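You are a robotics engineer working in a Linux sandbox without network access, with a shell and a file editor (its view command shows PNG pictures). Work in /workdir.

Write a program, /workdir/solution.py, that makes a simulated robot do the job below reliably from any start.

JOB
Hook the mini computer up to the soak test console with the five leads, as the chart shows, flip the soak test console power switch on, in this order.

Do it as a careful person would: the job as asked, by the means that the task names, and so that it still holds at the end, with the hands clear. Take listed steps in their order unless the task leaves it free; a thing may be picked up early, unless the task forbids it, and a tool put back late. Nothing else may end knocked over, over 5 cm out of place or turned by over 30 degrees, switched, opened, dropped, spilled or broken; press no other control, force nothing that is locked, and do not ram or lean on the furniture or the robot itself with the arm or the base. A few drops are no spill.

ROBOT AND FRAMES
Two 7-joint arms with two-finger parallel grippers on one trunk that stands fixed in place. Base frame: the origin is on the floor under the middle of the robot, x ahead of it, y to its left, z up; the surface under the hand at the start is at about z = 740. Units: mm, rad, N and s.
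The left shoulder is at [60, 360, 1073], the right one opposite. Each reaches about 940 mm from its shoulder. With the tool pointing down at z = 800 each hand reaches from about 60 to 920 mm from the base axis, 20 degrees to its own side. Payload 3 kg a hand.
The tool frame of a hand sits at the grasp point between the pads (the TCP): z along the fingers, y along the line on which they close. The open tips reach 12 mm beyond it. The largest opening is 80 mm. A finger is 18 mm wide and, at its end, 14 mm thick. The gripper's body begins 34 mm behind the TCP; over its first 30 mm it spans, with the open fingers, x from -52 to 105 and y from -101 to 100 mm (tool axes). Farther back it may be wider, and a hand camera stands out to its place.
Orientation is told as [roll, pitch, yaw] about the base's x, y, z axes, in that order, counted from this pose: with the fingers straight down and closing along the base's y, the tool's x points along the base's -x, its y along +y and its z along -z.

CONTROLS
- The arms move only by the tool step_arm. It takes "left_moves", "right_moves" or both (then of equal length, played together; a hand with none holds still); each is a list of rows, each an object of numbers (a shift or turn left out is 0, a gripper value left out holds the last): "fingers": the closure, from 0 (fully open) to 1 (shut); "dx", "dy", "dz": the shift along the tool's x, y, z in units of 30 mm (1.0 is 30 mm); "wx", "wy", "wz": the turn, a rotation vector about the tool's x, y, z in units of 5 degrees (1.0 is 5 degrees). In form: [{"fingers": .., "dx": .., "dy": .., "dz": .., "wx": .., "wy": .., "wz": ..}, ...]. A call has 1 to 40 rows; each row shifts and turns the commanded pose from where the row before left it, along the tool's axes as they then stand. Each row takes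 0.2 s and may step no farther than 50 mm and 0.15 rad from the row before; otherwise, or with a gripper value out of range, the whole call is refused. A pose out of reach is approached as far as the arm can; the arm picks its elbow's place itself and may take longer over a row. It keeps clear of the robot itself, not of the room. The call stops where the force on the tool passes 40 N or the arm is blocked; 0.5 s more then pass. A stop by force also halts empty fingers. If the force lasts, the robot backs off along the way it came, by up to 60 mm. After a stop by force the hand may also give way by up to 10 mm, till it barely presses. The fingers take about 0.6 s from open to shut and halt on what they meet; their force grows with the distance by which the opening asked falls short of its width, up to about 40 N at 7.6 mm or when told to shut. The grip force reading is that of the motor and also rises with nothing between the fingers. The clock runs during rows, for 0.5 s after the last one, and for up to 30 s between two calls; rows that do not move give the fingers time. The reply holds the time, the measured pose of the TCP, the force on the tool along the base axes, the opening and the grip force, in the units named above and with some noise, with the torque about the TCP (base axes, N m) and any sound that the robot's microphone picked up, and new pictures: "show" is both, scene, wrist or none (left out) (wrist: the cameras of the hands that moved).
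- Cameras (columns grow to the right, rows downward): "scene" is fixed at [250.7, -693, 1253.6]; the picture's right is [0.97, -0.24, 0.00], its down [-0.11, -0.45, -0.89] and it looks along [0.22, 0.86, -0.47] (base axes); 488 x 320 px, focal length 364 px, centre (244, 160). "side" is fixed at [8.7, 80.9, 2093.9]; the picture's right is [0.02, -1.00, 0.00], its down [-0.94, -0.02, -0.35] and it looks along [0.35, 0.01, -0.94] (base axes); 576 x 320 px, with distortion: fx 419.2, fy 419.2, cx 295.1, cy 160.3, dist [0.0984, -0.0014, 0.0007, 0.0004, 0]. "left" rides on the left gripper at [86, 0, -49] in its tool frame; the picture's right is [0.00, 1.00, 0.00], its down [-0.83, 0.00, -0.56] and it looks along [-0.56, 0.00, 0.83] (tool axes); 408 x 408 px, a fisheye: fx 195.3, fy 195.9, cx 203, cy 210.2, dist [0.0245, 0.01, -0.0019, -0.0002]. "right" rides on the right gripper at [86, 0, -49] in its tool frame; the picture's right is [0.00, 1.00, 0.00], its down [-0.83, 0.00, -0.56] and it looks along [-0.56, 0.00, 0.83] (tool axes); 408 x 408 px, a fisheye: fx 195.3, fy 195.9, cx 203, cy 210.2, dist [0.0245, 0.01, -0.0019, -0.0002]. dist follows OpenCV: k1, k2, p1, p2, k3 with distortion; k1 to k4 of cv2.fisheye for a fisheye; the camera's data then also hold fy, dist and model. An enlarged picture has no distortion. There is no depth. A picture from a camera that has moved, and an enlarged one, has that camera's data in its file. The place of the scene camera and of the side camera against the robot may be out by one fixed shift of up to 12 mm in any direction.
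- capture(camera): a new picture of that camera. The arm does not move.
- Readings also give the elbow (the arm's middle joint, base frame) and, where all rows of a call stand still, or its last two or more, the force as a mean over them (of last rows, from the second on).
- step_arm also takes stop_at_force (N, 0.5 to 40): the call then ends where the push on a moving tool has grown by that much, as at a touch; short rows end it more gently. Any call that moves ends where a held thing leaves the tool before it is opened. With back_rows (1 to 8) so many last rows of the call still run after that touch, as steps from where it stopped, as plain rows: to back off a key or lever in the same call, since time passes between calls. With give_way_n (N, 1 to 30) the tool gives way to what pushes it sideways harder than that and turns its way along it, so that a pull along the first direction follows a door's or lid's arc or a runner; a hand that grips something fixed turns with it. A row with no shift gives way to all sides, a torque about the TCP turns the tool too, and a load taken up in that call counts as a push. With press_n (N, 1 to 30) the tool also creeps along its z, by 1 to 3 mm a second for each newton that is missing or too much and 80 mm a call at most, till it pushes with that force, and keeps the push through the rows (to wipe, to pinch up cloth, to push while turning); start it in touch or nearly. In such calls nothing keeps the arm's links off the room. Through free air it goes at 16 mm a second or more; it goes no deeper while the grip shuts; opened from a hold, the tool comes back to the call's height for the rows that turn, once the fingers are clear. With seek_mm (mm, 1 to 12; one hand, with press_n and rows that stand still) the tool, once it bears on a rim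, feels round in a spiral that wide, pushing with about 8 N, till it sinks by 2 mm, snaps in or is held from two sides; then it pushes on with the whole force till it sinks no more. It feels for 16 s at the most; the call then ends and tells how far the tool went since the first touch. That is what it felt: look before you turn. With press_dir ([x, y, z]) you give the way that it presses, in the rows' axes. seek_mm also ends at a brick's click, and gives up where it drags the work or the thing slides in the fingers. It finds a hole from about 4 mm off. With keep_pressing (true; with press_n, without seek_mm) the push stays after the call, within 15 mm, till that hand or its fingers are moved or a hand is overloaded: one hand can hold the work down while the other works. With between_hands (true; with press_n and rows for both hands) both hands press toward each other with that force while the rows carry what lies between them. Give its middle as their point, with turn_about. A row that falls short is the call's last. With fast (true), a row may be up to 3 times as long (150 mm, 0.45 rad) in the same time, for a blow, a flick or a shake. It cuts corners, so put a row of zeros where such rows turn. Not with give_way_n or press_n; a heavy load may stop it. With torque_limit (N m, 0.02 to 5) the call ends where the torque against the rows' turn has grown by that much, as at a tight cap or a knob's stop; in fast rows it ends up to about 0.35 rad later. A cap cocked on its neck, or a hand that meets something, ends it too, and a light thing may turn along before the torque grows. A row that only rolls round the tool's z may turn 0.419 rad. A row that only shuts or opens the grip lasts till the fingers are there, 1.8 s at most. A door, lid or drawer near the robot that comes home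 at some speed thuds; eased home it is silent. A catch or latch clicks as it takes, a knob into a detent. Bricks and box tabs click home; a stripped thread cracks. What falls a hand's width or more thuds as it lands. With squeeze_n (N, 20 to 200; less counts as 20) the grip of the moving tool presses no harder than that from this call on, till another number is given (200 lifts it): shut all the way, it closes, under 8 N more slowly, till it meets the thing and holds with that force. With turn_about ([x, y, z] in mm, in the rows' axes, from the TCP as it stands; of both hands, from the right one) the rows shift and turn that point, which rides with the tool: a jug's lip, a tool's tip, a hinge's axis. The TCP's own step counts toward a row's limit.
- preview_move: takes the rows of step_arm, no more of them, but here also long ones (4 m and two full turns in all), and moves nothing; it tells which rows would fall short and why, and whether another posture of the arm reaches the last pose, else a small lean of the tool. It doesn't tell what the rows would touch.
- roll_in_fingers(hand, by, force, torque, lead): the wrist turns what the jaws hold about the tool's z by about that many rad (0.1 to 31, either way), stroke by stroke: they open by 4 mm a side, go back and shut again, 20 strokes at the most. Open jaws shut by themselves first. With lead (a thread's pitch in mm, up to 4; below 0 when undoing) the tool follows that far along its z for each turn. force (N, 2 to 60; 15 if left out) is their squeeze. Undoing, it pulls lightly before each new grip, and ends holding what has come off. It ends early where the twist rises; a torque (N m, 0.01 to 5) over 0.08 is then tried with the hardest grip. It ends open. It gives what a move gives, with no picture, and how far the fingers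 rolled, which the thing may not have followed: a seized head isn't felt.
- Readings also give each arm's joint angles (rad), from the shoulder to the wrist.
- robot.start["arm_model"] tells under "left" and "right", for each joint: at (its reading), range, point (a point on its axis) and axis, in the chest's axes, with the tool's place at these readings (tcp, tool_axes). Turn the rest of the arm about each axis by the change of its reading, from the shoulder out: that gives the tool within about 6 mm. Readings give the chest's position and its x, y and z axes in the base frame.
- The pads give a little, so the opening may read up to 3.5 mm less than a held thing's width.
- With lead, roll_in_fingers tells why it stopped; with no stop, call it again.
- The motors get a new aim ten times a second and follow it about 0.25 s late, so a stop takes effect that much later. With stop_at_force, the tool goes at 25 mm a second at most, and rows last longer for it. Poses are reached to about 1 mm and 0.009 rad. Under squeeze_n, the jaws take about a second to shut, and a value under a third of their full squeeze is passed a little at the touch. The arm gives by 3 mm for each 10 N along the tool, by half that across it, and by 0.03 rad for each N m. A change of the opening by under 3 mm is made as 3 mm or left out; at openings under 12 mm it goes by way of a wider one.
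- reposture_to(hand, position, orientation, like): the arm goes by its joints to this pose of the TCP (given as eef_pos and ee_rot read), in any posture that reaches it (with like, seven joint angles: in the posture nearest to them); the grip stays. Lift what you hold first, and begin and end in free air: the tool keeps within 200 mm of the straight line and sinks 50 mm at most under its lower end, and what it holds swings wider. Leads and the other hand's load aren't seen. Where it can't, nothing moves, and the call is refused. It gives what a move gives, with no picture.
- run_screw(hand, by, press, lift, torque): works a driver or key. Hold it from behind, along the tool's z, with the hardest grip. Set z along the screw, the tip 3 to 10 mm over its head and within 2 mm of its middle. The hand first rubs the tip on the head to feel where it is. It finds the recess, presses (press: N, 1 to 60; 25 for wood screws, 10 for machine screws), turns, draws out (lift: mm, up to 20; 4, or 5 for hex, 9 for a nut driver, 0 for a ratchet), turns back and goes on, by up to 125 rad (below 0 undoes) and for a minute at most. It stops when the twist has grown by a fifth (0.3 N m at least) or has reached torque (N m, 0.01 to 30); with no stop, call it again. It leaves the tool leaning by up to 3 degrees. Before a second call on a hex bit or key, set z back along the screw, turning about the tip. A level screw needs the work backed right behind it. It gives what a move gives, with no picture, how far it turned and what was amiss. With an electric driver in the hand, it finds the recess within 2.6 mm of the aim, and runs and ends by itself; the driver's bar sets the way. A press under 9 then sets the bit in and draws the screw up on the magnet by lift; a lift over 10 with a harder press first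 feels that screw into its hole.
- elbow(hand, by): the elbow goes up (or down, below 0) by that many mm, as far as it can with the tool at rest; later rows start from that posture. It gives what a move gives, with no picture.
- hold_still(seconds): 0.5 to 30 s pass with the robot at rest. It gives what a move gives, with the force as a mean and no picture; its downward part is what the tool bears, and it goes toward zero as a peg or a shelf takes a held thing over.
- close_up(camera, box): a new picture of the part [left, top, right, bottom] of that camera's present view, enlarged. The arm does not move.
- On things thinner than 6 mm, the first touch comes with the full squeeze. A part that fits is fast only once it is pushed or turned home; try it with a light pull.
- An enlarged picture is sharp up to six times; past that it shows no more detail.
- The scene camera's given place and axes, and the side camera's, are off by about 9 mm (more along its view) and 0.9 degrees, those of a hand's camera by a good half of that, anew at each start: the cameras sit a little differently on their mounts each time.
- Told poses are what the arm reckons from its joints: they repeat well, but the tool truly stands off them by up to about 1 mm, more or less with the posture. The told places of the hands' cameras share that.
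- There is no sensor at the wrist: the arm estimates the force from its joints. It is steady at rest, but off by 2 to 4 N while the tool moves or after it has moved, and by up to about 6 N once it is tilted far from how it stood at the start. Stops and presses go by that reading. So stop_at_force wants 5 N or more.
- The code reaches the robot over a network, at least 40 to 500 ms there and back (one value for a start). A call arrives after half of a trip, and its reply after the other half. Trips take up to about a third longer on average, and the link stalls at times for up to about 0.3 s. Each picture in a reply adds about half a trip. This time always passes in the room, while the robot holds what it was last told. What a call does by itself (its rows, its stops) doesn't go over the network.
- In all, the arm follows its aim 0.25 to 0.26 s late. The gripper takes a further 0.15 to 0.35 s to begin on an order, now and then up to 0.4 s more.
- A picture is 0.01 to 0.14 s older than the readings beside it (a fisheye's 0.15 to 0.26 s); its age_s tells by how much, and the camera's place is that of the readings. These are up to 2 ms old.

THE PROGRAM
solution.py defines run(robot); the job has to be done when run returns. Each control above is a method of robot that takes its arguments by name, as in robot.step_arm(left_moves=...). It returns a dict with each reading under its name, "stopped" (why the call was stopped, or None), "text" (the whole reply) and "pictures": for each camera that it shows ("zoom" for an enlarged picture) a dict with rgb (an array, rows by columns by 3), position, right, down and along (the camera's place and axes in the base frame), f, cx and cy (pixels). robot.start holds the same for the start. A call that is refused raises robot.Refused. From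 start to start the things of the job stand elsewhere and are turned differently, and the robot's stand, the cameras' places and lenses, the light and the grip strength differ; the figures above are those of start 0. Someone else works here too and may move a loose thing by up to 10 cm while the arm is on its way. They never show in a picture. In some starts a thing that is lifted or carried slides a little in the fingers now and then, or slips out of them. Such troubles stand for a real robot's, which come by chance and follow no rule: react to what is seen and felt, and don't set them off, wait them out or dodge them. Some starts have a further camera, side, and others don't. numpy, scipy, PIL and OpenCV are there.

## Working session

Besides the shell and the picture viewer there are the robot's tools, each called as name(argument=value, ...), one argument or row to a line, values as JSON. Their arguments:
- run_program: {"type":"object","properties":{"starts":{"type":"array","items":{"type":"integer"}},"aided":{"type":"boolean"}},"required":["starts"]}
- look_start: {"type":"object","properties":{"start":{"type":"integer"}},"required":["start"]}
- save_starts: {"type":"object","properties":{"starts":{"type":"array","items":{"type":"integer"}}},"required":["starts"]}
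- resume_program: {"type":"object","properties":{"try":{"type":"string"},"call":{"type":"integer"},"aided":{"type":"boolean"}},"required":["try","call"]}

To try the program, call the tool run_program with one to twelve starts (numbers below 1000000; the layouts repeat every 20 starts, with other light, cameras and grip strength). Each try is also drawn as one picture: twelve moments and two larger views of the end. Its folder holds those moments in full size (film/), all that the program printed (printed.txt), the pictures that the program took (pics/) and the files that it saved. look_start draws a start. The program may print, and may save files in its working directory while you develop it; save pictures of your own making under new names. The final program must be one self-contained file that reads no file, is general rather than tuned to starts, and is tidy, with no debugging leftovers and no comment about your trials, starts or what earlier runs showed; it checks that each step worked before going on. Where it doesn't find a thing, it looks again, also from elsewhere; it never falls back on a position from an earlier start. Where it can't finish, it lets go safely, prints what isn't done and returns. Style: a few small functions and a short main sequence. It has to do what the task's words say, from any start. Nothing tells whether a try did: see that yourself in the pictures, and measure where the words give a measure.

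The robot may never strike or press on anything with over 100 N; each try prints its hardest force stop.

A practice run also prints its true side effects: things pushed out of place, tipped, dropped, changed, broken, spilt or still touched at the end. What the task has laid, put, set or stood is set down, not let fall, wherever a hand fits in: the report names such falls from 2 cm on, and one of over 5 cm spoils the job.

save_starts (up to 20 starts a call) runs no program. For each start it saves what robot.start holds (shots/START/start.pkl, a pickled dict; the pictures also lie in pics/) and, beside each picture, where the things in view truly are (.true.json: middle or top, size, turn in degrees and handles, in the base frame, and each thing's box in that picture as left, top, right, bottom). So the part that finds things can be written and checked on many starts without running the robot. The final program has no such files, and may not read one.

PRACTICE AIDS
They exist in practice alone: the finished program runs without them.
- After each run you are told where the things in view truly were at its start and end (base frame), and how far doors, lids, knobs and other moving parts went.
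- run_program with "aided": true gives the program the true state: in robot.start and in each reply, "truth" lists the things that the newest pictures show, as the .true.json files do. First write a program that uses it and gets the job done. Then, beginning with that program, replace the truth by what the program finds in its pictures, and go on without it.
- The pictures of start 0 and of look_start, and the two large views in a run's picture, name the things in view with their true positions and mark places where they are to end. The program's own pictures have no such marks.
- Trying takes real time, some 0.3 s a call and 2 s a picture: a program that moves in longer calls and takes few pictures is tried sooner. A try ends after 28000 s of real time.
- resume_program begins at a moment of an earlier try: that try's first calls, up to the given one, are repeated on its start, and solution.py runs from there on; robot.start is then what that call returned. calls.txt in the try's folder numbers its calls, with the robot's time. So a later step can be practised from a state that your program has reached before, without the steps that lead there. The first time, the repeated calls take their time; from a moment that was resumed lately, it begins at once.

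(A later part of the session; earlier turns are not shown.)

run_program(
  starts=[300,301,302,303,304,305,306,307,308,309,310,311],
  aided=false,
)

```text
start 300: the program ran to its end; ended at 1395 s after 820 calls; force stops 0; side effects: none; picture: runs/059_start300/film.png
truly, at the start (base frame, mm): red power lead middle [367.0, 7.0, 742.0]; red power plug middle [347.0, 243.0, 746.0], turned 5.0 degrees; red power plug middle [387.0, -230.0, 746.0], turned -175.0 degrees; black video lead middle [413.0, 137.0, 742.0]; black video plug middle [408.0, 376.0, 745.0], turned 1.0 degrees; black video plug middle [417.0, -101.0, 745.0], turned -180.0 degrees; blue usb lead middle [278.0, 126.0, 742.0]; blue usb plug middle [291.0, 363.0, 745.0], turned -3.0 degrees; blue usb plug middle [264.0, -111.0, 745.0], turned 177.0 degrees; yellow network lead middle [447.0, 46.0, 742.0]; yellow network plug middle [463.0, 284.0, 746.0], turned -4.0 degrees; yellow network plug middle [430.0, -192.0, 746.0], turned 174.0 degrees; green sound lead middle [319.0, 161.0, 742.0]; green sound plug middle [328.0, 400.0, 745.0], turned -2.0 degrees; green sound plug middle [310.0, -78.0, 745.0], turned 178.0 degrees; soak test console power switch middle [522.0, -110.0, 839.0], turned to -0.0 degrees (shut 0.0, open 26.0)
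truly, at the end (base frame, mm): red power lead middle [385.0, 208.0, 762.0]; red power plug middle [484.0, 363.0, 782.0], turned -89.0 degrees; red power plug middle [484.0, 55.0, 782.0], turned -90.0 degrees; black video lead middle [370.0, 204.0, 757.0]; black video plug middle [482.0, 330.0, 781.0], turned -90.0 degrees; black video plug middle [482.0, 91.0, 782.0], turned -90.0 degrees; blue usb lead middle [385.0, 102.0, 766.0]; blue usb plug middle [483.0, 260.0, 782.0], turned -90.0 degrees; blue usb plug middle [483.0, -48.0, 782.0], turned -90.0 degrees; yellow network lead middle [375.0, 101.0, 756.0]; yellow network plug middle [486.0, 226.0, 782.0], turned -89.0 degrees; yellow network plug middle [486.0, -13.0, 782.0], turned -90.0 degrees; green sound lead middle [375.0, 48.0, 760.0]; green sound plug middle [487.0, 168.0, 782.0], turned -90.0 degrees; green sound plug middle [487.0, -82.0, 782.0], turned -90.0 degrees; soak test console power switch middle [535.0, -114.0, 839.0], turned to 26.0 degrees (shut 0.0, open 26.0)
truly, parts that move: soak test console power switch turns from 0 (shut) to 26 (open) degrees: -0 at the start, -0 to 26 on the way, 26 at the end

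start 301: the program ran to its end; ended at 1249 s after 763 calls; force stops 5, the hardest at 45 N; side effects: none; picture: runs/059_start301/film.png
truly, at the start (base frame, mm): red power lead middle [384.0, 24.0, 742.0]; red power plug middle [430.0, 257.0, 746.0], turned -11.0 degrees; red power plug middle [338.0, -210.0, 746.0], turned 169.0 degrees; black video lead middle [477.0, 165.0, 742.0]; black video plug middle [488.0, 403.0, 745.0], turned -2.0 degrees; black video plug middle [467.0, -74.0, 745.0], turned 178.0 degrees; blue usb lead middle [329.0, 202.0, 742.0]; blue usb plug middle [345.0, 439.0, 745.0], turned -4.0 degrees; blue usb plug middle [314.0, -35.0, 745.0], turned 176.0 degrees; yellow network lead middle [442.0, 87.0, 742.0]; yellow network plug middle [438.0, 325.0, 746.0], turned 1.0 degrees; yellow network plug middle [447.0, -152.0, 746.0], turned -179.0 degrees; green sound lead middle [373.0, 170.0, 742.0]; green sound plug middle [386.0, 409.0, 745.0], turned -3.0 degrees; green sound plug middle [354.0, -68.0, 745.0], turned 173.0 degrees; soak test console power switch middle [566.0, -127.0, 839.0], turned to -0.0 degrees (shut 0.0, open 26.0)
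truly, at the end (base frame, mm): red power lead middle [437.0, 202.0, 763.0]; red power plug middle [534.0, 361.0, 782.0], turned -89.0 degrees; red power plug middle [534.0, 46.0, 782.0], turned -90.0 degrees; black video lead middle [424.0, 207.0, 756.0]; black video plug middle [532.0, 327.0, 781.0], turned -89.0 degrees; black video plug middle [532.0, 82.0, 781.0], turned -90.0 degrees; blue usb lead middle [436.0, 96.0, 767.0]; blue usb plug middle [533.0, 257.0, 782.0], turned -90.0 degrees; blue usb plug middle [533.0, -57.0, 782.0], turned -90.0 degrees; yellow network lead middle [425.0, 101.0, 757.0]; yellow network plug middle [536.0, 224.0, 782.0], turned -90.0 degrees; yellow network plug middle [536.0, -22.0, 782.0], turned -91.0 degrees; green sound lead middle [427.0, 45.0, 761.0]; green sound plug middle [537.0, 165.0, 782.0], turned -90.0 degrees; green sound plug middle [537.0, -91.0, 782.0], turned -90.0 degrees; soak test console power switch middle [585.0, -123.0, 839.0], turned to 26.0 degrees (shut 0.0, open 26.0)
truly, parts that move: soak test console power switch turns from 0 (shut) to 26 (open) degrees: -0 at the start, -0 to 26 on the way, 26 at the end

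start 302: the program ran to its end; ended at 1667 s after 900 calls; force stops 3, the hardest at 40 N; side effects: none; picture: runs/059_start302/film.png
truly, at the start (base frame, mm): red power lead middle [371.0, 54.0, 742.0]; red power plug middle [368.0, 291.0, 746.0], turned 1.0 degrees; red power plug middle [374.0, -184.0, 746.0], turned -179.0 degrees; black video lead middle [434.0, 51.0, 743.0]; black video plug middle [431.0, 288.0, 745.0], turned 0.0 degrees; black video plug middle [461.0, -184.0, 746.0], turned -167.0 degrees; blue usb lead middle [282.0, 12.0, 743.0]; blue usb plug middle [296.0, 248.0, 749.0], turned -5.0 degrees; blue usb plug middle [280.0, -226.0, 745.0], turned 180.0 degrees; yellow network lead middle [424.0, -37.0, 744.0]; yellow network plug middle [404.0, 198.0, 747.0], turned 4.0 degrees; yellow network plug middle [442.0, -272.0, 746.0], turned -175.0 degrees; green sound lead middle [301.0, 146.0, 742.0]; green sound plug middle [297.0, 384.0, 745.0], turned 0.0 degrees; green sound plug middle [302.0, -91.0, 745.0], turned -180.0 degrees; soak test console power switch middle [520.0, -177.0, 839.0], turned to -0.0 degrees (shut 0.0, open 26.0)
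truly, at the end (base frame, mm): red power lead middle [386.0, 150.0, 760.0]; red power plug middle [484.0, 305.0, 782.0], turned -90.0 degrees; red power plug middle [484.0, -4.0, 782.0], turned -90.0 degrees; black video lead middle [370.0, 146.0, 759.0]; black video plug middle [482.0, 271.0, 781.0], turned -90.0 degrees; black video plug middle [482.0, 32.0, 781.0], turned -90.0 degrees; blue usb lead middle [384.0, 43.0, 767.0]; blue usb plug middle [483.0, 201.0, 782.0], turned -90.0 degrees; blue usb plug middle [483.0, -107.0, 782.0], turned -90.0 degrees; yellow network lead middle [374.0, 38.0, 757.0]; yellow network plug middle [485.0, 167.0, 782.0], turned -89.0 degrees; yellow network plug middle [486.0, -72.0, 782.0], turned -90.0 degrees; green sound lead middle [377.0, -8.0, 764.0]; green sound plug middle [486.0, 109.0, 782.0], turned -90.0 degrees; green sound plug middle [487.0, -141.0, 782.0], turned -90.0 degrees; soak test console power switch middle [535.0, -173.0, 839.0], turned to 26.0 degrees (shut 0.0, open 26.0)
truly, parts that move: soak test console power switch turns from 0 (shut) to 26 (open) degrees: -0 at the start, -0 to 26 on the way, 26 at the end

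start 303: the program ran to its end; ended at 1362 s after 844 calls; force stops 5, the hardest at 42 N; side effects: none; picture: runs/059_start303/film.png
truly, at the start (base frame, mm): red power lead middle [509.0, 110.0, 742.0]; red power plug middle [460.0, 341.0, 746.0], turned 19.0 degrees; red power plug middle [527.0, -126.0, 746.0], turned -172.0 degrees; black video lead middle [539.0, 222.0, 742.0]; black video plug middle [534.0, 460.0, 745.0], turned 1.0 degrees; black video plug middle [543.0, -17.0, 745.0], turned 180.0 degrees; blue usb lead middle [376.0, 153.0, 742.0]; blue usb plug middle [380.0, 390.0, 745.0], turned -1.0 degrees; blue usb plug middle [371.0, -85.0, 745.0], turned 179.0 degrees; yellow network lead middle [475.0, 144.0, 744.0]; yellow network plug middle [521.0, 374.0, 747.0], turned 0.0 degrees; yellow network plug middle [431.0, -84.0, 746.0], turned -176.0 degrees; green sound lead middle [440.0, 178.0, 743.0]; green sound plug middle [424.0, 415.0, 745.0], turned 7.0 degrees; green sound plug middle [474.0, -57.0, 745.0], turned -164.0 degrees; soak test console power switch middle [606.0, -8.0, 839.0], turned to -0.0 degrees (shut 0.0, open 26.0)
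truly, at the end (base frame, mm): red power lead middle [496.0, 325.0, 762.0]; red power plug middle [584.0, 498.0, 782.0], turned -89.0 degrees; red power plug middle [584.0, 158.0, 782.0], turned -92.0 degrees; black video lead middle [476.0, 327.0, 755.0]; black video plug middle [582.0, 464.0, 781.0], turned -90.0 degrees; black video plug middle [582.0, 194.0, 781.0], turned -90.0 degrees; blue usb lead middle [493.0, 221.0, 763.0]; blue usb plug middle [583.0, 393.0, 781.0], turned -86.0 degrees; blue usb plug middle [583.0, 55.0, 782.0], turned -91.0 degrees; yellow network lead middle [478.0, 227.0, 761.0]; yellow network plug middle [586.0, 361.0, 782.0], turned -89.0 degrees; yellow network plug middle [586.0, 90.0, 782.0], turned -91.0 degrees; green sound lead middle [481.0, 159.0, 758.0]; green sound plug middle [587.0, 302.0, 782.0], turned -90.0 degrees; green sound plug middle [587.0, 21.0, 782.0], turned -90.0 degrees; soak test console power switch middle [635.0, -11.0, 839.0], turned to 26.0 degrees (shut 0.0, open 26.0)
truly, parts that move: soak test console power switch turns from 0 (shut) to 26 (open) degrees: -0 at the start, -0 to 26 on the way, 26 at the end

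start 304: the program ran to its end; ended at 1326 s after 829 calls; force stops 4, the hardest at 42 N; side effects: none; picture: runs/059_start304/film.png
truly, at the start (base frame, mm): red power lead middle [570.0, 122.0, 742.0]; red power plug middle [566.0, 357.0, 746.0], turned 2.0 degrees; red power plug middle [579.0, -114.0, 746.0], turned -173.0 degrees; black video lead middle [606.0, 219.0, 742.0]; black video plug middle [596.0, 453.0, 745.0], turned -1.0 degrees; black video plug middle [615.0, -16.0, 745.0], turned -179.0 degrees; blue usb lead middle [432.0, 105.0, 742.0]; blue usb plug middle [413.0, 342.0, 745.0], turned 4.0 degrees; blue usb plug middle [450.0, -131.0, 745.0], turned -176.0 degrees; yellow network lead middle [548.0, 184.0, 742.0]; yellow network plug middle [551.0, 423.0, 746.0], turned 0.0 degrees; yellow network plug middle [549.0, -55.0, 746.0], turned 180.0 degrees; green sound lead middle [462.0, 223.0, 742.0]; green sound plug middle [464.0, 462.0, 745.0], turned 0.0 degrees; green sound plug middle [461.0, -15.0, 745.0], turned 180.0 degrees; soak test console power switch middle [662.0, -68.0, 839.0], turned to -0.0 degrees (shut 0.0, open 26.0)
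truly, at the end (base frame, mm): red power lead middle [542.0, 260.0, 761.0]; red power plug middle [634.0, 426.0, 782.0], turned -89.0 degrees; red power plug middle [634.0, 97.0, 782.0], turned -90.0 degrees; black video lead middle [526.0, 259.0, 756.0]; black video plug middle [632.0, 393.0, 782.0], turned -90.0 degrees; black video plug middle [632.0, 132.0, 781.0], turned -90.0 degrees; blue usb lead middle [540.0, 152.0, 766.0]; blue usb plug middle [633.0, 322.0, 782.0], turned -87.0 degrees; blue usb plug middle [633.0, -7.0, 782.0], turned -90.0 degrees; yellow network lead middle [528.0, 161.0, 758.0]; yellow network plug middle [636.0, 289.0, 782.0], turned -90.0 degrees; yellow network plug middle [636.0, 28.0, 782.0], turned -90.0 degrees; green sound lead middle [530.0, 98.0, 759.0]; green sound plug middle [637.0, 231.0, 782.0], turned -90.0 degrees; green sound plug middle [637.0, -41.0, 782.0], turned -90.0 degrees; soak test console power switch middle [685.0, -73.0, 839.0], turned to 26.0 degrees (shut 0.0, open 26.0)
truly, parts that move: soak test console power switch turns from 0 (shut) to 26 (open) degrees: -0 at the start, -0 to 26 on the way, 26 at the end

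start 305: the program ran to its end; ended at 1342 s after 793 calls; force stops 5, the hardest at 43 N; side effects: none; picture: runs/059_start305/film.png
truly, at the start (base frame, mm): red power lead middle [482.0, 64.0, 742.0]; red power plug middle [487.0, 301.0, 746.0], turned -1.0 degrees; red power plug middle [477.0, -174.0, 746.0], turned 179.0 degrees; black video lead middle [516.0, 127.0, 744.0]; black video plug middle [538.0, 363.0, 745.0], turned -1.0 degrees; black video plug middle [449.0, -100.0, 746.0], turned 150.0 degrees; blue usb lead middle [368.0, 88.0, 742.0]; blue usb plug middle [369.0, 325.0, 745.0], turned 0.0 degrees; blue usb plug middle [367.0, -150.0, 745.0], turned 180.0 degrees; yellow network lead middle [506.0, -7.0, 744.0]; yellow network plug middle [519.0, 220.0, 746.0], turned -22.0 degrees; yellow network plug middle [542.0, -238.0, 746.0], turned -178.0 degrees; green sound lead middle [411.0, 86.0, 742.0]; green sound plug middle [412.0, 325.0, 745.0], turned 0.0 degrees; green sound plug middle [409.0, -153.0, 745.0], turned 180.0 degrees; soak test console power switch middle [620.0, -162.0, 839.0], turned to -0.0 degrees (shut 0.0, open 26.0)
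truly, at the end (base frame, mm): red power lead middle [494.0, 160.0, 757.0]; red power plug middle [584.0, 334.0, 782.0], turned -89.0 degrees; red power plug middle [584.0, 3.0, 782.0], turned -91.0 degrees; black video lead middle [475.0, 173.0, 758.0]; black video plug middle [582.0, 301.0, 782.0], turned -90.0 degrees; black video plug middle [582.0, 39.0, 781.0], turned -90.0 degrees; blue usb lead middle [492.0, 61.0, 766.0]; blue usb plug middle [583.0, 230.0, 782.0], turned -89.0 degrees; blue usb plug middle [583.0, -100.0, 782.0], turned -91.0 degrees; yellow network lead middle [494.0, 42.0, 759.0]; yellow network plug middle [586.0, 197.0, 782.0], turned -90.0 degrees; yellow network plug middle [586.0, -66.0, 782.0], turned -89.0 degrees; green sound lead middle [480.0, 5.0, 759.0]; green sound plug middle [587.0, 138.0, 782.0], turned -90.0 degrees; green sound plug middle [587.0, -134.0, 782.0], turned -90.0 degrees; soak test console power switch middle [635.0, -167.0, 839.0], turned to 26.0 degrees (shut 0.0, open 26.0)
truly, parts that move: soak test console power switch turns from 0 (shut) to 26 (open) degrees: -0 at the start, -0 to 26 on the way, 26 at the end

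start 306: the program ran to its end; ended at 1316 s after 811 calls; force stops 1, the hardest at 44 N; side effects: none; picture: runs/059_start306/film.png
truly, at the start (base frame, mm): red power lead middle [464.0, -48.0, 742.0]; red power plug middle [443.0, 185.0, 746.0], turned -5.0 degrees; red power plug middle [508.0, -279.0, 746.0], turned -173.0 degrees; black video lead middle [544.0, 85.0, 742.0]; black video plug middle [553.0, 323.0, 745.0], turned -2.0 degrees; black video plug middle [534.0, -154.0, 745.0], turned 178.0 degrees; blue usb lead middle [358.0, -7.0, 742.0]; blue usb plug middle [353.0, 230.0, 745.0], turned 1.0 degrees; blue usb plug middle [363.0, -245.0, 745.0], turned -179.0 degrees; yellow network lead middle [443.0, -17.0, 743.0]; yellow network plug middle [497.0, 213.0, 746.0], turned -9.0 degrees; yellow network plug middle [428.0, -249.0, 746.0], turned -168.0 degrees; green sound lead middle [406.0, -15.0, 742.0]; green sound plug middle [416.0, 223.0, 745.0], turned -2.0 degrees; green sound plug middle [396.0, -254.0, 745.0], turned 178.0 degrees; soak test console power switch middle [600.0, -183.0, 839.0], turned to -0.0 degrees (shut 0.0, open 26.0)
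truly, at the end (base frame, mm): red power lead middle [487.0, 135.0, 759.0]; red power plug middle [584.0, 291.0, 782.0], turned -90.0 degrees; red power plug middle [584.0, -18.0, 782.0], turned -91.0 degrees; black video lead middle [473.0, 133.0, 754.0]; black video plug middle [582.0, 257.0, 781.0], turned -90.0 degrees; black video plug middle [582.0, 18.0, 782.0], turned -90.0 degrees; blue usb lead middle [485.0, 31.0, 764.0]; blue usb plug middle [583.0, 187.0, 782.0], turned -89.0 degrees; blue usb plug middle [583.0, -121.0, 782.0], turned -90.0 degrees; yellow network lead middle [474.0, 38.0, 758.0]; yellow network plug middle [586.0, 154.0, 782.0], turned -90.0 degrees; yellow network plug middle [586.0, -86.0, 782.0], turned -90.0 degrees; green sound lead middle [488.0, 0.0, 764.0]; green sound plug middle [587.0, 95.0, 782.0], turned -93.0 degrees; green sound plug middle [587.0, -155.0, 782.0], turned 90.0 degrees; soak test console power switch middle [635.0, -187.0, 839.0], turned to 26.0 degrees (shut 0.0, open 26.0)
truly, parts that move: soak test console power switch turns from 0 (shut) to 26 (open) degrees: -0 at the start, -0 to 26 on the way, 26 at the end

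start 307: the program ran to its end; ended at 1694 s after 925 calls; force stops 7, the hardest at 45 N; side effects: none; picture: runs/059_start307/film.png
truly, at the start (base frame, mm): red power lead middle [381.0, 174.0, 743.0]; red power plug middle [395.0, 410.0, 746.0], turned -7.0 degrees; red power plug middle [368.0, -62.0, 746.0], turned 178.0 degrees; black video lead middle [430.0, 169.0, 743.0]; black video plug middle [440.0, 405.0, 745.0], turned -3.0 degrees; black video plug middle [416.0, -66.0, 745.0], turned 177.0 degrees; blue usb lead middle [270.0, 135.0, 742.0]; blue usb plug middle [282.0, 372.0, 745.0], turned -3.0 degrees; blue usb plug middle [258.0, -103.0, 745.0], turned 177.0 degrees; yellow network lead middle [450.0, 75.0, 743.0]; yellow network plug middle [459.0, 306.0, 746.0], turned -12.0 degrees; yellow network plug middle [483.0, -158.0, 747.0], turned -172.0 degrees; green sound lead middle [393.0, 268.0, 743.0]; green sound plug middle [425.0, 502.0, 745.0], turned -5.0 degrees; green sound plug middle [387.0, 36.0, 746.0], turned -166.0 degrees; soak test console power switch middle [504.0, -59.0, 839.0], turned to -0.0 degrees (shut 0.0, open 26.0)
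truly, at the end (base frame, mm): red power lead middle [385.0, 254.0, 759.0]; red power plug middle [484.0, 415.0, 782.0], turned -89.0 degrees; red power plug middle [484.0, 108.0, 782.0], turned -90.0 degrees; black video lead middle [382.0, 236.0, 760.0]; black video plug middle [482.0, 382.0, 782.0], turned -90.0 degrees; black video plug middle [482.0, 144.0, 782.0], turned -89.0 degrees; blue usb lead middle [385.0, 156.0, 764.0]; blue usb plug middle [483.0, 312.0, 782.0], turned -90.0 degrees; blue usb plug middle [483.0, 5.0, 782.0], turned -90.0 degrees; yellow network lead middle [390.0, 137.0, 758.0]; yellow network plug middle [486.0, 279.0, 782.0], turned -90.0 degrees; yellow network plug middle [486.0, 40.0, 782.0], turned -89.0 degrees; green sound lead middle [385.0, 122.0, 759.0]; green sound plug middle [487.0, 220.0, 782.0], turned -90.0 degrees; green sound plug middle [487.0, -29.0, 782.0], turned -90.0 degrees; soak test console power switch middle [535.0, -61.0, 839.0], turned to 26.0 degrees (shut 0.0, open 26.0)
truly, parts that move: soak test console power switch turns from 0 (shut) to 26 (open) degrees: -0 at the start, -0 to 26 on the way, 26 at the end

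start 308: the program ran to its end; ended at 1286 s after 779 calls; force stops 5, the hardest at 44 N; side effects: none; picture: runs/059_start308/film.png
truly, at the start (base frame, mm): red power lead middle [354.0, 169.0, 743.0]; red power plug middle [351.0, 406.0, 746.0], turned 3.0 degrees; red power plug middle [374.0, -67.0, 746.0], turned -171.0 degrees; black video lead middle [446.0, 128.0, 742.0]; black video plug middle [447.0, 366.0, 745.0], turned 0.0 degrees; black video plug middle [446.0, -111.0, 745.0], turned 180.0 degrees; blue usb lead middle [269.0, 163.0, 742.0]; blue usb plug middle [263.0, 400.0, 745.0], turned 1.0 degrees; blue usb plug middle [274.0, -74.0, 745.0], turned -179.0 degrees; yellow network lead middle [372.0, 31.0, 742.0]; yellow network plug middle [409.0, 264.0, 746.0], turned -9.0 degrees; yellow network plug middle [333.0, -203.0, 746.0], turned 168.0 degrees; green sound lead middle [319.0, 137.0, 742.0]; green sound plug middle [321.0, 376.0, 745.0], turned -1.0 degrees; green sound plug middle [317.0, -102.0, 745.0], turned 179.0 degrees; soak test console power switch middle [521.0, -113.0, 839.0], turned to -0.0 degrees (shut 0.0, open 26.0)
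truly, at the end (base frame, mm): red power lead middle [385.0, 207.0, 759.0]; red power plug middle [483.0, 370.0, 781.0], turned -88.0 degrees; red power plug middle [483.0, 55.0, 782.0], turned -90.0 degrees; black video lead middle [374.0, 211.0, 757.0]; black video plug middle [482.0, 336.0, 782.0], turned -90.0 degrees; black video plug middle [482.0, 90.0, 782.0], turned -90.0 degrees; blue usb lead middle [386.0, 106.0, 765.0]; blue usb plug middle [483.0, 266.0, 782.0], turned -90.0 degrees; blue usb plug middle [483.0, -49.0, 782.0], turned -90.0 degrees; yellow network lead middle [380.0, 82.0, 758.0]; yellow network plug middle [486.0, 233.0, 782.0], turned -89.0 degrees; yellow network plug middle [486.0, -14.0, 782.0], turned -90.0 degrees; green sound lead middle [376.0, 48.0, 761.0]; green sound plug middle [487.0, 174.0, 782.0], turned -90.0 degrees; green sound plug middle [487.0, -83.0, 782.0], turned -90.0 degrees; soak test console power switch middle [535.0, -115.0, 839.0], turned to 26.0 degrees (shut 0.0, open 26.0)
truly, parts that move: soak test console power switch turns from 0 (shut) to 26 (open) degrees: -0 at the start, -0 to 26 on the way, 26 at the end

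start 309: the program ran to its end; ended at 1251 s after 759 calls; force stops 2, the hardest at 44 N; side effects: none; picture: runs/059_start309/film.png
truly, at the start (base frame, mm): red power lead middle [363.0, 46.0, 742.0]; red power plug middle [362.0, 283.0, 746.0], turned 0.0 degrees; red power plug middle [364.0, -192.0, 746.0], turned -180.0 degrees; black video lead middle [538.0, 137.0, 742.0]; black video plug middle [538.0, 375.0, 745.0], turned 0.0 degrees; black video plug middle [538.0, -101.0, 745.0], turned -180.0 degrees; blue usb lead middle [478.0, 188.0, 742.0]; blue usb plug middle [486.0, 426.0, 745.0], turned -2.0 degrees; blue usb plug middle [470.0, -49.0, 745.0], turned 178.0 degrees; yellow network lead middle [492.0, -2.0, 742.0]; yellow network plug middle [484.0, 236.0, 746.0], turned 2.0 degrees; yellow network plug middle [500.0, -241.0, 746.0], turned -178.0 degrees; green sound lead middle [419.0, 37.0, 742.0]; green sound plug middle [440.0, 275.0, 745.0], turned -5.0 degrees; green sound plug middle [398.0, -201.0, 745.0], turned 175.0 degrees; soak test console power switch middle [602.0, -126.0, 839.0], turned to -0.0 degrees (shut 0.0, open 26.0)
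truly, at the end (base frame, mm): red power lead middle [494.0, 202.0, 767.0]; red power plug middle [584.0, 375.0, 782.0], turned -89.0 degrees; red power plug middle [584.0, 36.0, 782.0], turned -90.0 degrees; black video lead middle [476.0, 206.0, 757.0]; black video plug middle [582.0, 341.0, 782.0], turned -90.0 degrees; black video plug middle [582.0, 72.0, 782.0], turned -90.0 degrees; blue usb lead middle [495.0, 99.0, 764.0]; blue usb plug middle [583.0, 271.0, 782.0], turned -90.0 degrees; blue usb plug middle [583.0, -67.0, 782.0], turned -90.0 degrees; yellow network lead middle [480.0, 101.0, 757.0]; yellow network plug middle [586.0, 238.0, 782.0], turned -89.0 degrees; yellow network plug middle [586.0, -32.0, 782.0], turned -90.0 degrees; green sound lead middle [481.0, 37.0, 759.0]; green sound plug middle [587.0, 179.0, 782.0], turned -90.0 degrees; green sound plug middle [587.0, -102.0, 782.0], turned -90.0 degrees; soak test console power switch middle [635.0, -134.0, 839.0], turned to 26.0 degrees (shut 0.0, open 26.0)
truly, parts that move: soak test console power switch turns from 0 (shut) to 26 (open) degrees: -0 at the start, -0 to 26 on the way, 26 at the end

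start 310: the program ran to its end; ended at 1314 s after 767 calls; force stops 3, the hardest at 43 N; side effects: none; picture: runs/059_start310/film.png
truly, at the start (base frame, mm): red power lead middle [358.0, 123.0, 745.0]; red power plug middle [349.0, 358.0, 746.0], turned 1.0 degrees; red power plug middle [393.0, -110.0, 747.0], turned -163.0 degrees; black video lead middle [437.0, 174.0, 742.0]; black video plug middle [438.0, 413.0, 745.0], turned 0.0 degrees; black video plug middle [436.0, -64.0, 745.0], turned 180.0 degrees; blue usb lead middle [288.0, 33.0, 742.0]; blue usb plug middle [272.0, 270.0, 745.0], turned 4.0 degrees; blue usb plug middle [303.0, -204.0, 745.0], turned -176.0 degrees; yellow network lead middle [377.0, 25.0, 743.0]; yellow network plug middle [390.0, 259.0, 746.0], turned 1.0 degrees; yellow network plug middle [366.0, -212.0, 746.0], turned 179.0 degrees; green sound lead middle [350.0, 181.0, 743.0]; green sound plug middle [398.0, 411.0, 745.0], turned -8.0 degrees; green sound plug middle [315.0, -49.0, 745.0], turned -179.0 degrees; soak test console power switch middle [505.0, -116.0, 839.0], turned to -0.0 degrees (shut 0.0, open 26.0)
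truly, at the end (base frame, mm): red power lead middle [392.0, 200.0, 763.0]; red power plug middle [483.0, 377.0, 782.0], turned -89.0 degrees; red power plug middle [484.0, 45.0, 782.0], turned 90.0 degrees; black video lead middle [379.0, 212.0, 756.0]; black video plug middle [482.0, 344.0, 781.0], turned -90.0 degrees; black video plug middle [482.0, 81.0, 782.0], turned -90.0 degrees; blue usb lead middle [336.0, 131.0, 750.0]; blue usb plug middle [483.0, 274.0, 782.0], turned -89.0 degrees; blue usb plug middle [303.0, -93.0, 745.0], turned -179.0 degrees; yellow network lead middle [424.0, 107.0, 761.0]; yellow network plug middle [486.0, 241.0, 782.0], turned -89.0 degrees; yellow network plug middle [489.0, -62.0, 747.0], turned -118.0 degrees; green sound lead middle [367.0, 86.0, 754.0]; green sound plug middle [486.0, 182.0, 782.0], turned -91.0 degrees; green sound plug middle [336.0, -123.0, 746.0], turned 166.0 degrees; soak test console power switch middle [533.0, -124.0, 839.0], turned to -0.0 degrees (shut 0.0, open 26.0)
truly, parts that move: soak test console power switch turns from 0 (shut) to 26 (open) degrees: -0 at the start, -0 to -0 on the way, -0 at the end
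Stopped, as no way is found to plug the yellow lead into the console. Not done: the yellow lead is not in the console, the blue lead is not in the console, the green lead is not in the console, the console is not switched on

start 311: the program ran to its end; ended at 1204 s after 746 calls; force stops 3, the hardest at 44 N; side effects: none; picture: runs/059_start311/film.png
truly, at the start (base frame, mm): red power lead middle [482.0, 238.0, 744.0]; red power plug middle [502.0, 475.0, 746.0], turned -3.0 degrees; red power plug middle [463.0, 2.0, 746.0], turned 177.0 degrees; black video lead middle [533.0, 187.0, 742.0]; black video plug middle [539.0, 425.0, 745.0], turned -1.0 degrees; black video plug middle [528.0, -51.0, 745.0], turned 179.0 degrees; blue usb lead middle [415.0, 191.0, 742.0]; blue usb plug middle [385.0, 423.0, 745.0], turned -1.0 degrees; blue usb plug middle [411.0, -38.0, 745.0], turned 163.0 degrees; yellow network lead middle [503.0, 118.0, 743.0]; yellow network plug middle [507.0, 353.0, 748.0], turned 2.0 degrees; yellow network plug middle [503.0, -119.0, 746.0], turned -180.0 degrees; green sound lead middle [371.0, 90.0, 742.0]; green sound plug middle [355.0, 328.0, 745.0], turned 4.0 degrees; green sound plug middle [392.0, -146.0, 745.0], turned -171.0 degrees; soak test console power switch middle [606.0, -68.0, 839.0], turned to -0.0 degrees (shut 0.0, open 26.0)
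truly, at the end (base frame, mm): red power lead middle [493.0, 266.0, 759.0]; red power plug middle [584.0, 440.0, 782.0], turned -89.0 degrees; red power plug middle [583.0, 99.0, 782.0], turned -92.0 degrees; black video lead middle [482.0, 263.0, 758.0]; black video plug middle [582.0, 407.0, 781.0], turned -89.0 degrees; black video plug middle [582.0, 134.0, 781.0], turned -90.0 degrees; blue usb lead middle [496.0, 162.0, 764.0]; blue usb plug middle [583.0, 337.0, 782.0], turned -89.0 degrees; blue usb plug middle [583.0, -5.0, 782.0], turned -90.0 degrees; yellow network lead middle [484.0, 143.0, 757.0]; yellow network plug middle [586.0, 303.0, 782.0], turned -88.0 degrees; yellow network plug middle [586.0, 30.0, 782.0], turned -90.0 degrees; green sound lead middle [481.0, 102.0, 760.0]; green sound plug middle [587.0, 245.0, 782.0], turned -90.0 degrees; green sound plug middle [587.0, -39.0, 782.0], turned -90.0 degrees; soak test console power switch middle [635.0, -71.0, 839.0], turned to 26.0 degrees (shut 0.0, open 26.0)
truly, parts that move: soak test console power switch turns from 0 (shut) to 26 (open) degrees: -0 at the start, -0 to 26 on the way, 26 at the end
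```

```bash
cd /workdir; ls runs/059_start310/pics | sed -n '1,4p;100,125p'; ls runs/059_start310/pics | wc -l; grep -n "close_up\|capture" runs/059_start310/calls.txt | sed -n '60,80p'
```

```text
000_left.json
000_left.png
000_right.json
000_right.png
486_zoom.png
499_zoom.json
499_zoom.png
502_zoom.json
502_zoom.png
504_zoom.json
504_zoom.png
510_zoom.json
510_zoom.png
530_zoom.json
530_zoom.png
531_zoom.json
531_zoom.png
534_zoom.json
534_zoom.png
548_zoom.json
548_zoom.png
549_zoom.json
549_zoom.png
556_zoom.json
556_zoom.png
567_zoom.json
567_zoom.png
568_zoom.json
568_zoom.png
571_zoom.json
394
537:537 917.1 s close_up
547:547 934.3 s close_up
548:548 935.2 s close_up
551:551 942.3 s close_up
565:565 964.5 s close_up
566:566 965.3 s close_up
572:572 974.8 s close_up
589:589 1000.9 s close_up
599:599 1019.3 s close_up
600:600 1020.3 s close_up
606:606 1030.9 s close_up
620:620 1053.2 s close_up
621:621 1054.2 s close_up
629:629 1068.7 s close_up
647:647 1097.8 s close_up
648:648 1098.8 s close_up
649:649 1101.7 s close_up
650:650 1102.6 s close_up
651:651 1105.3 s close_up
652:652 1106.3 s close_up
653:653 1108.9 s close_up
```

View /workdir/runs/059_start310/film.png

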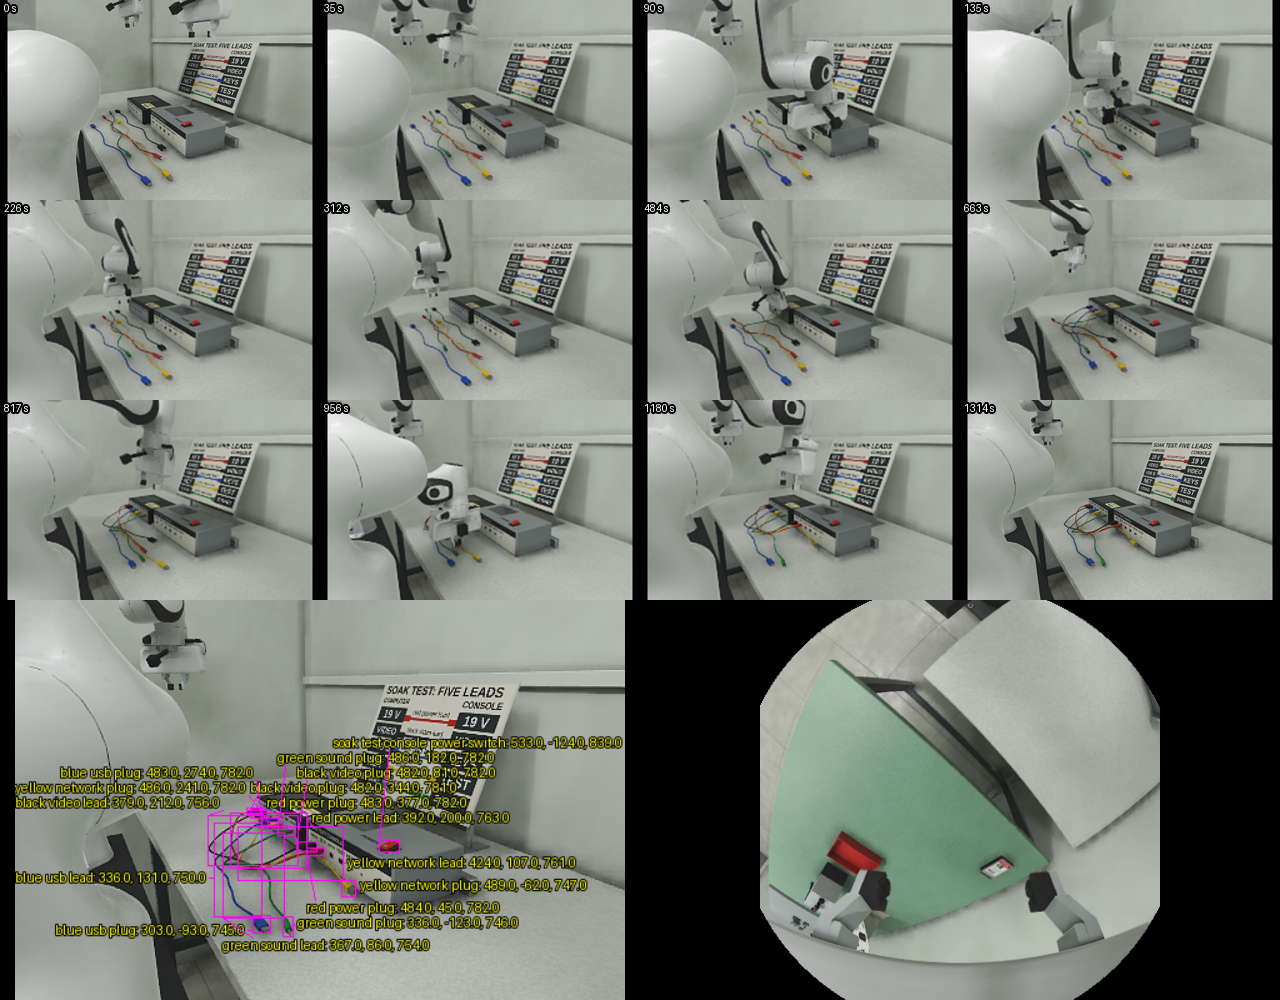

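```bash
cd /workdir; cat > dev/t_pics.py <<'EOF'
import sys,cv2,numpy as np
d='/workdir/runs/'+sys.argv[1]+'/pics/'; cols=int(sys.argv[2]); sc=float(sys.argv[3]); ims=[]
for n in sys.argv[4:]:
    im=cv2.imread(d+f'{int(n):03d}_zoom.png'); im=cv2.resize(im,(int(408*sc),)*2,interpolation=cv2.INTER_AREA); cv2.putText(im,n,(3,14),0,0.5,(255,0,255),1); ims.append(im)
while len(ims)%cols: ims.append(0*ims[0])
cv2.imwrite('/workdir/v/a.png',np.vstack([np.hstack(ims[i:i+cols]) for i in range(0,len(ims),cols)]))
EOF
python dev/t_pics.py 059_start310 4 0.85 531 566 600 621 629 647 648 650; sed -n '620,660p' runs/059_start310/calls.txt | tr '\n' ';'
```

```text
620 1053.2 s close_up;621 1054.2 s close_up;622 1059.1 s reposture_to;623 1060.8 s reposture_to;624 1062.4 s reposture_to;625 1064.1 s reposture_to;626 1065.7 s reposture_to;627 1067.3 s reposture_to;628 1068.5 s hold_still;629 1068.7 s close_up;630 1070.8 s step_arm;631 1073.5 s step_arm;632 1075.4 s step_arm;633 1076.9 s step_arm;634 1077.9 s reposture_to;635 1079.0 s reposture_to;636 1081.5 s step_arm;637 1083.0 s step_arm;638 1084.5 s step_arm;639 1086.2 s reposture_to;640 1087.9 s reposture_to;641 1089.5 s reposture_to;642 1091.2 s reposture_to;643 1092.9 s reposture_to;644 1094.7 s reposture_to;645 1096.4 s step_arm;646 1097.6 s hold_still;647 1097.8 s close_up;648 1098.8 s close_up;649 1101.7 s close_up;650 1102.6 s close_up;651 1105.3 s close_up;652 1106.3 s close_up;653 1108.9 s close_up;654 1109.7 s close_up;655 1112.1 s close_up;656 1113.0 s close_up;657 1115.5 s close_up;658 1116.6 s close_up;659 1119.0 s close_up;660 1119.9 s close_up;[ WARN:0@0.066] global loadsave.cpp:275 findDecoder imread_('/workdir/runs/059_start310/pics/566_zoom.png'): can't open/read file: check file path/integrity
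Traceback (most recent call last):
  File "/workdir/dev/t_pics.py", line 4, in <module>
    im=cv2.imread(d+f'{int(n):03d}_zoom.png'); im=cv2.resize(im,(int(408*sc),)*2,interpolation=cv2.INTER_AREA); cv2.putText(im,n,(3,14),0,0.5,(255,0,255),1); ims.append(im)
                                                  ~~~~~~~~~~^^^^^^^^^^^^^^^^^^^^^^^^^^^^^^^^^^^^^^^^^^^^^^^^^^
cv2.error: OpenCV(4.12.0) /io/opencv/modules/imgproc/src/resize.cpp:4208: error: (-215:Assertion failed) !ssize.empty() in function 'resize'
```

View /workdir/v/a.png

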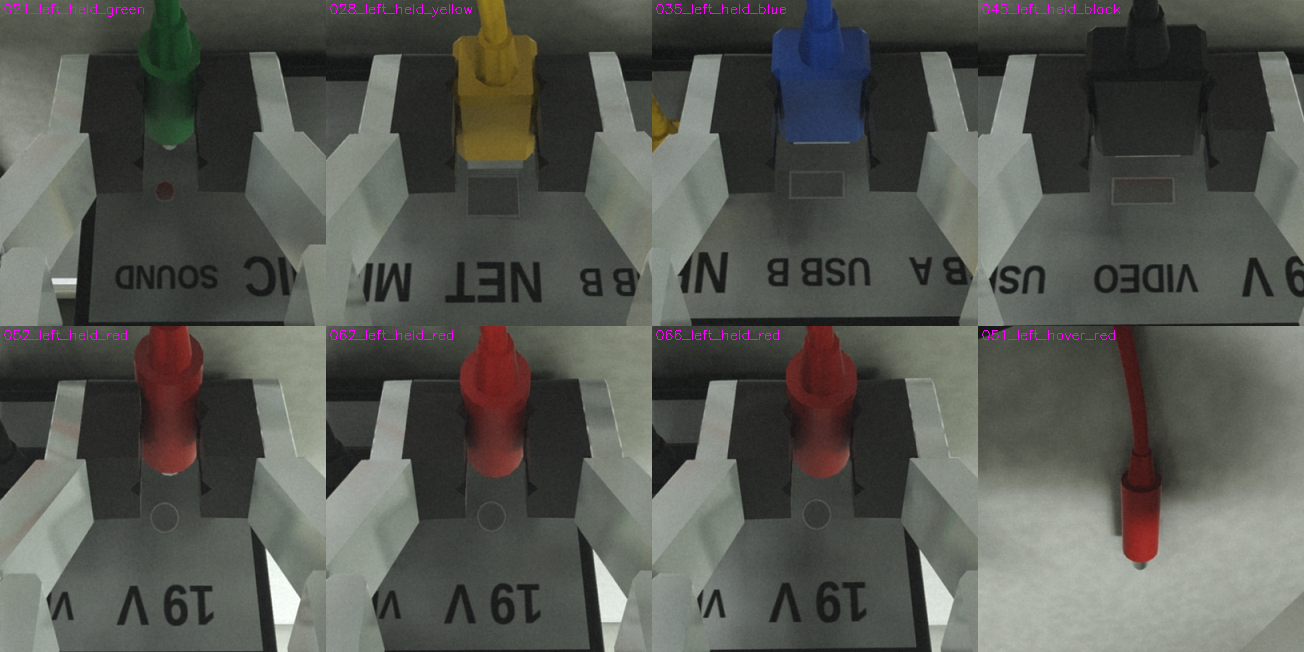

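```bash
cd /workdir; ls runs/059_start310/pics | grep zoom.png | sed 's/_zoom.png//' | sed -n '52,85p' | tr '\n' ' '; python dev/t_pics.py 059_start310 4 0.85 $(ls runs/059_start310/pics | grep zoom.png | sed 's/_zoom.png//' | awk '$1>=500 && $1<=652' | sed -n '3p;6p;9p;12p;16p;19p;21p;22p')
```

```text
548 549 556 567 568 571 591 601 602 605 620 621 627 644 655 656 662 676 677 686 704 705 706 707 708 709 710 711 712 713 714 715 716 718 
```

View /workdir/v/a.png

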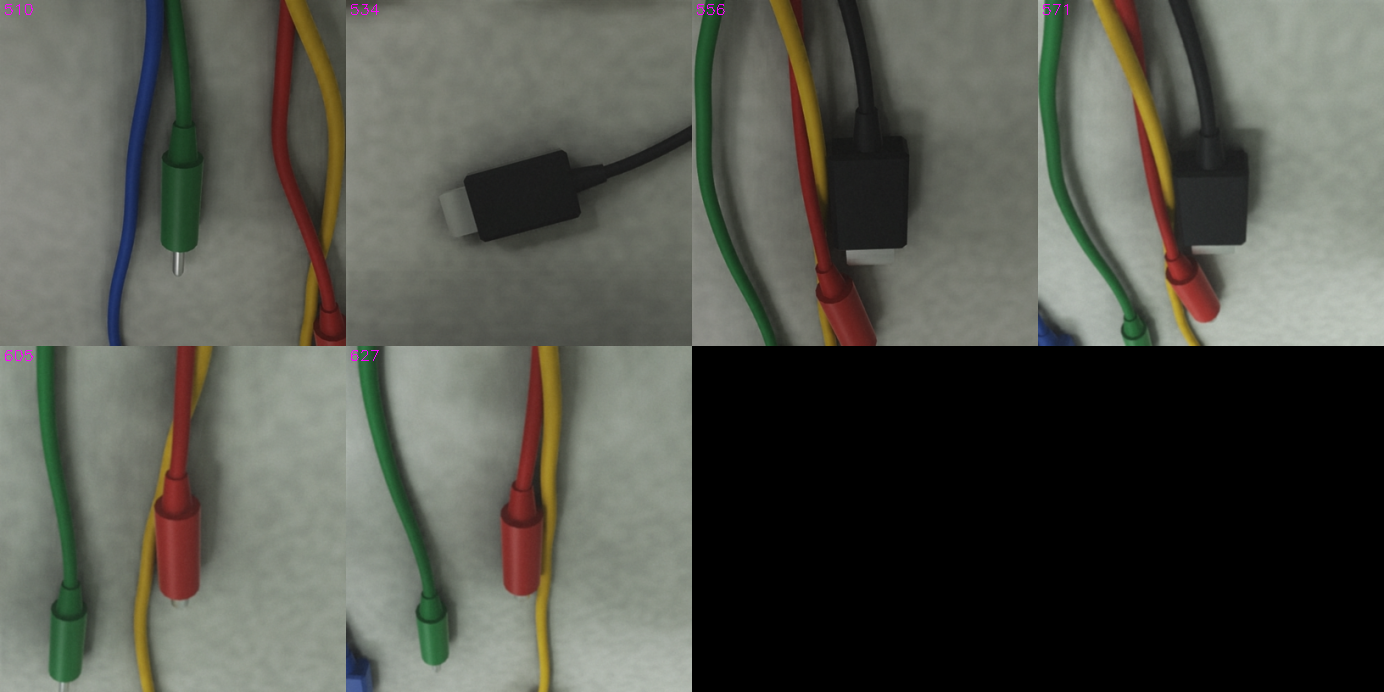

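```bash
cd /workdir; python dev/t_pics.py 059_start310 4 0.85 602 621 644 656 677 686 704 705
```

```text
(no output)
```

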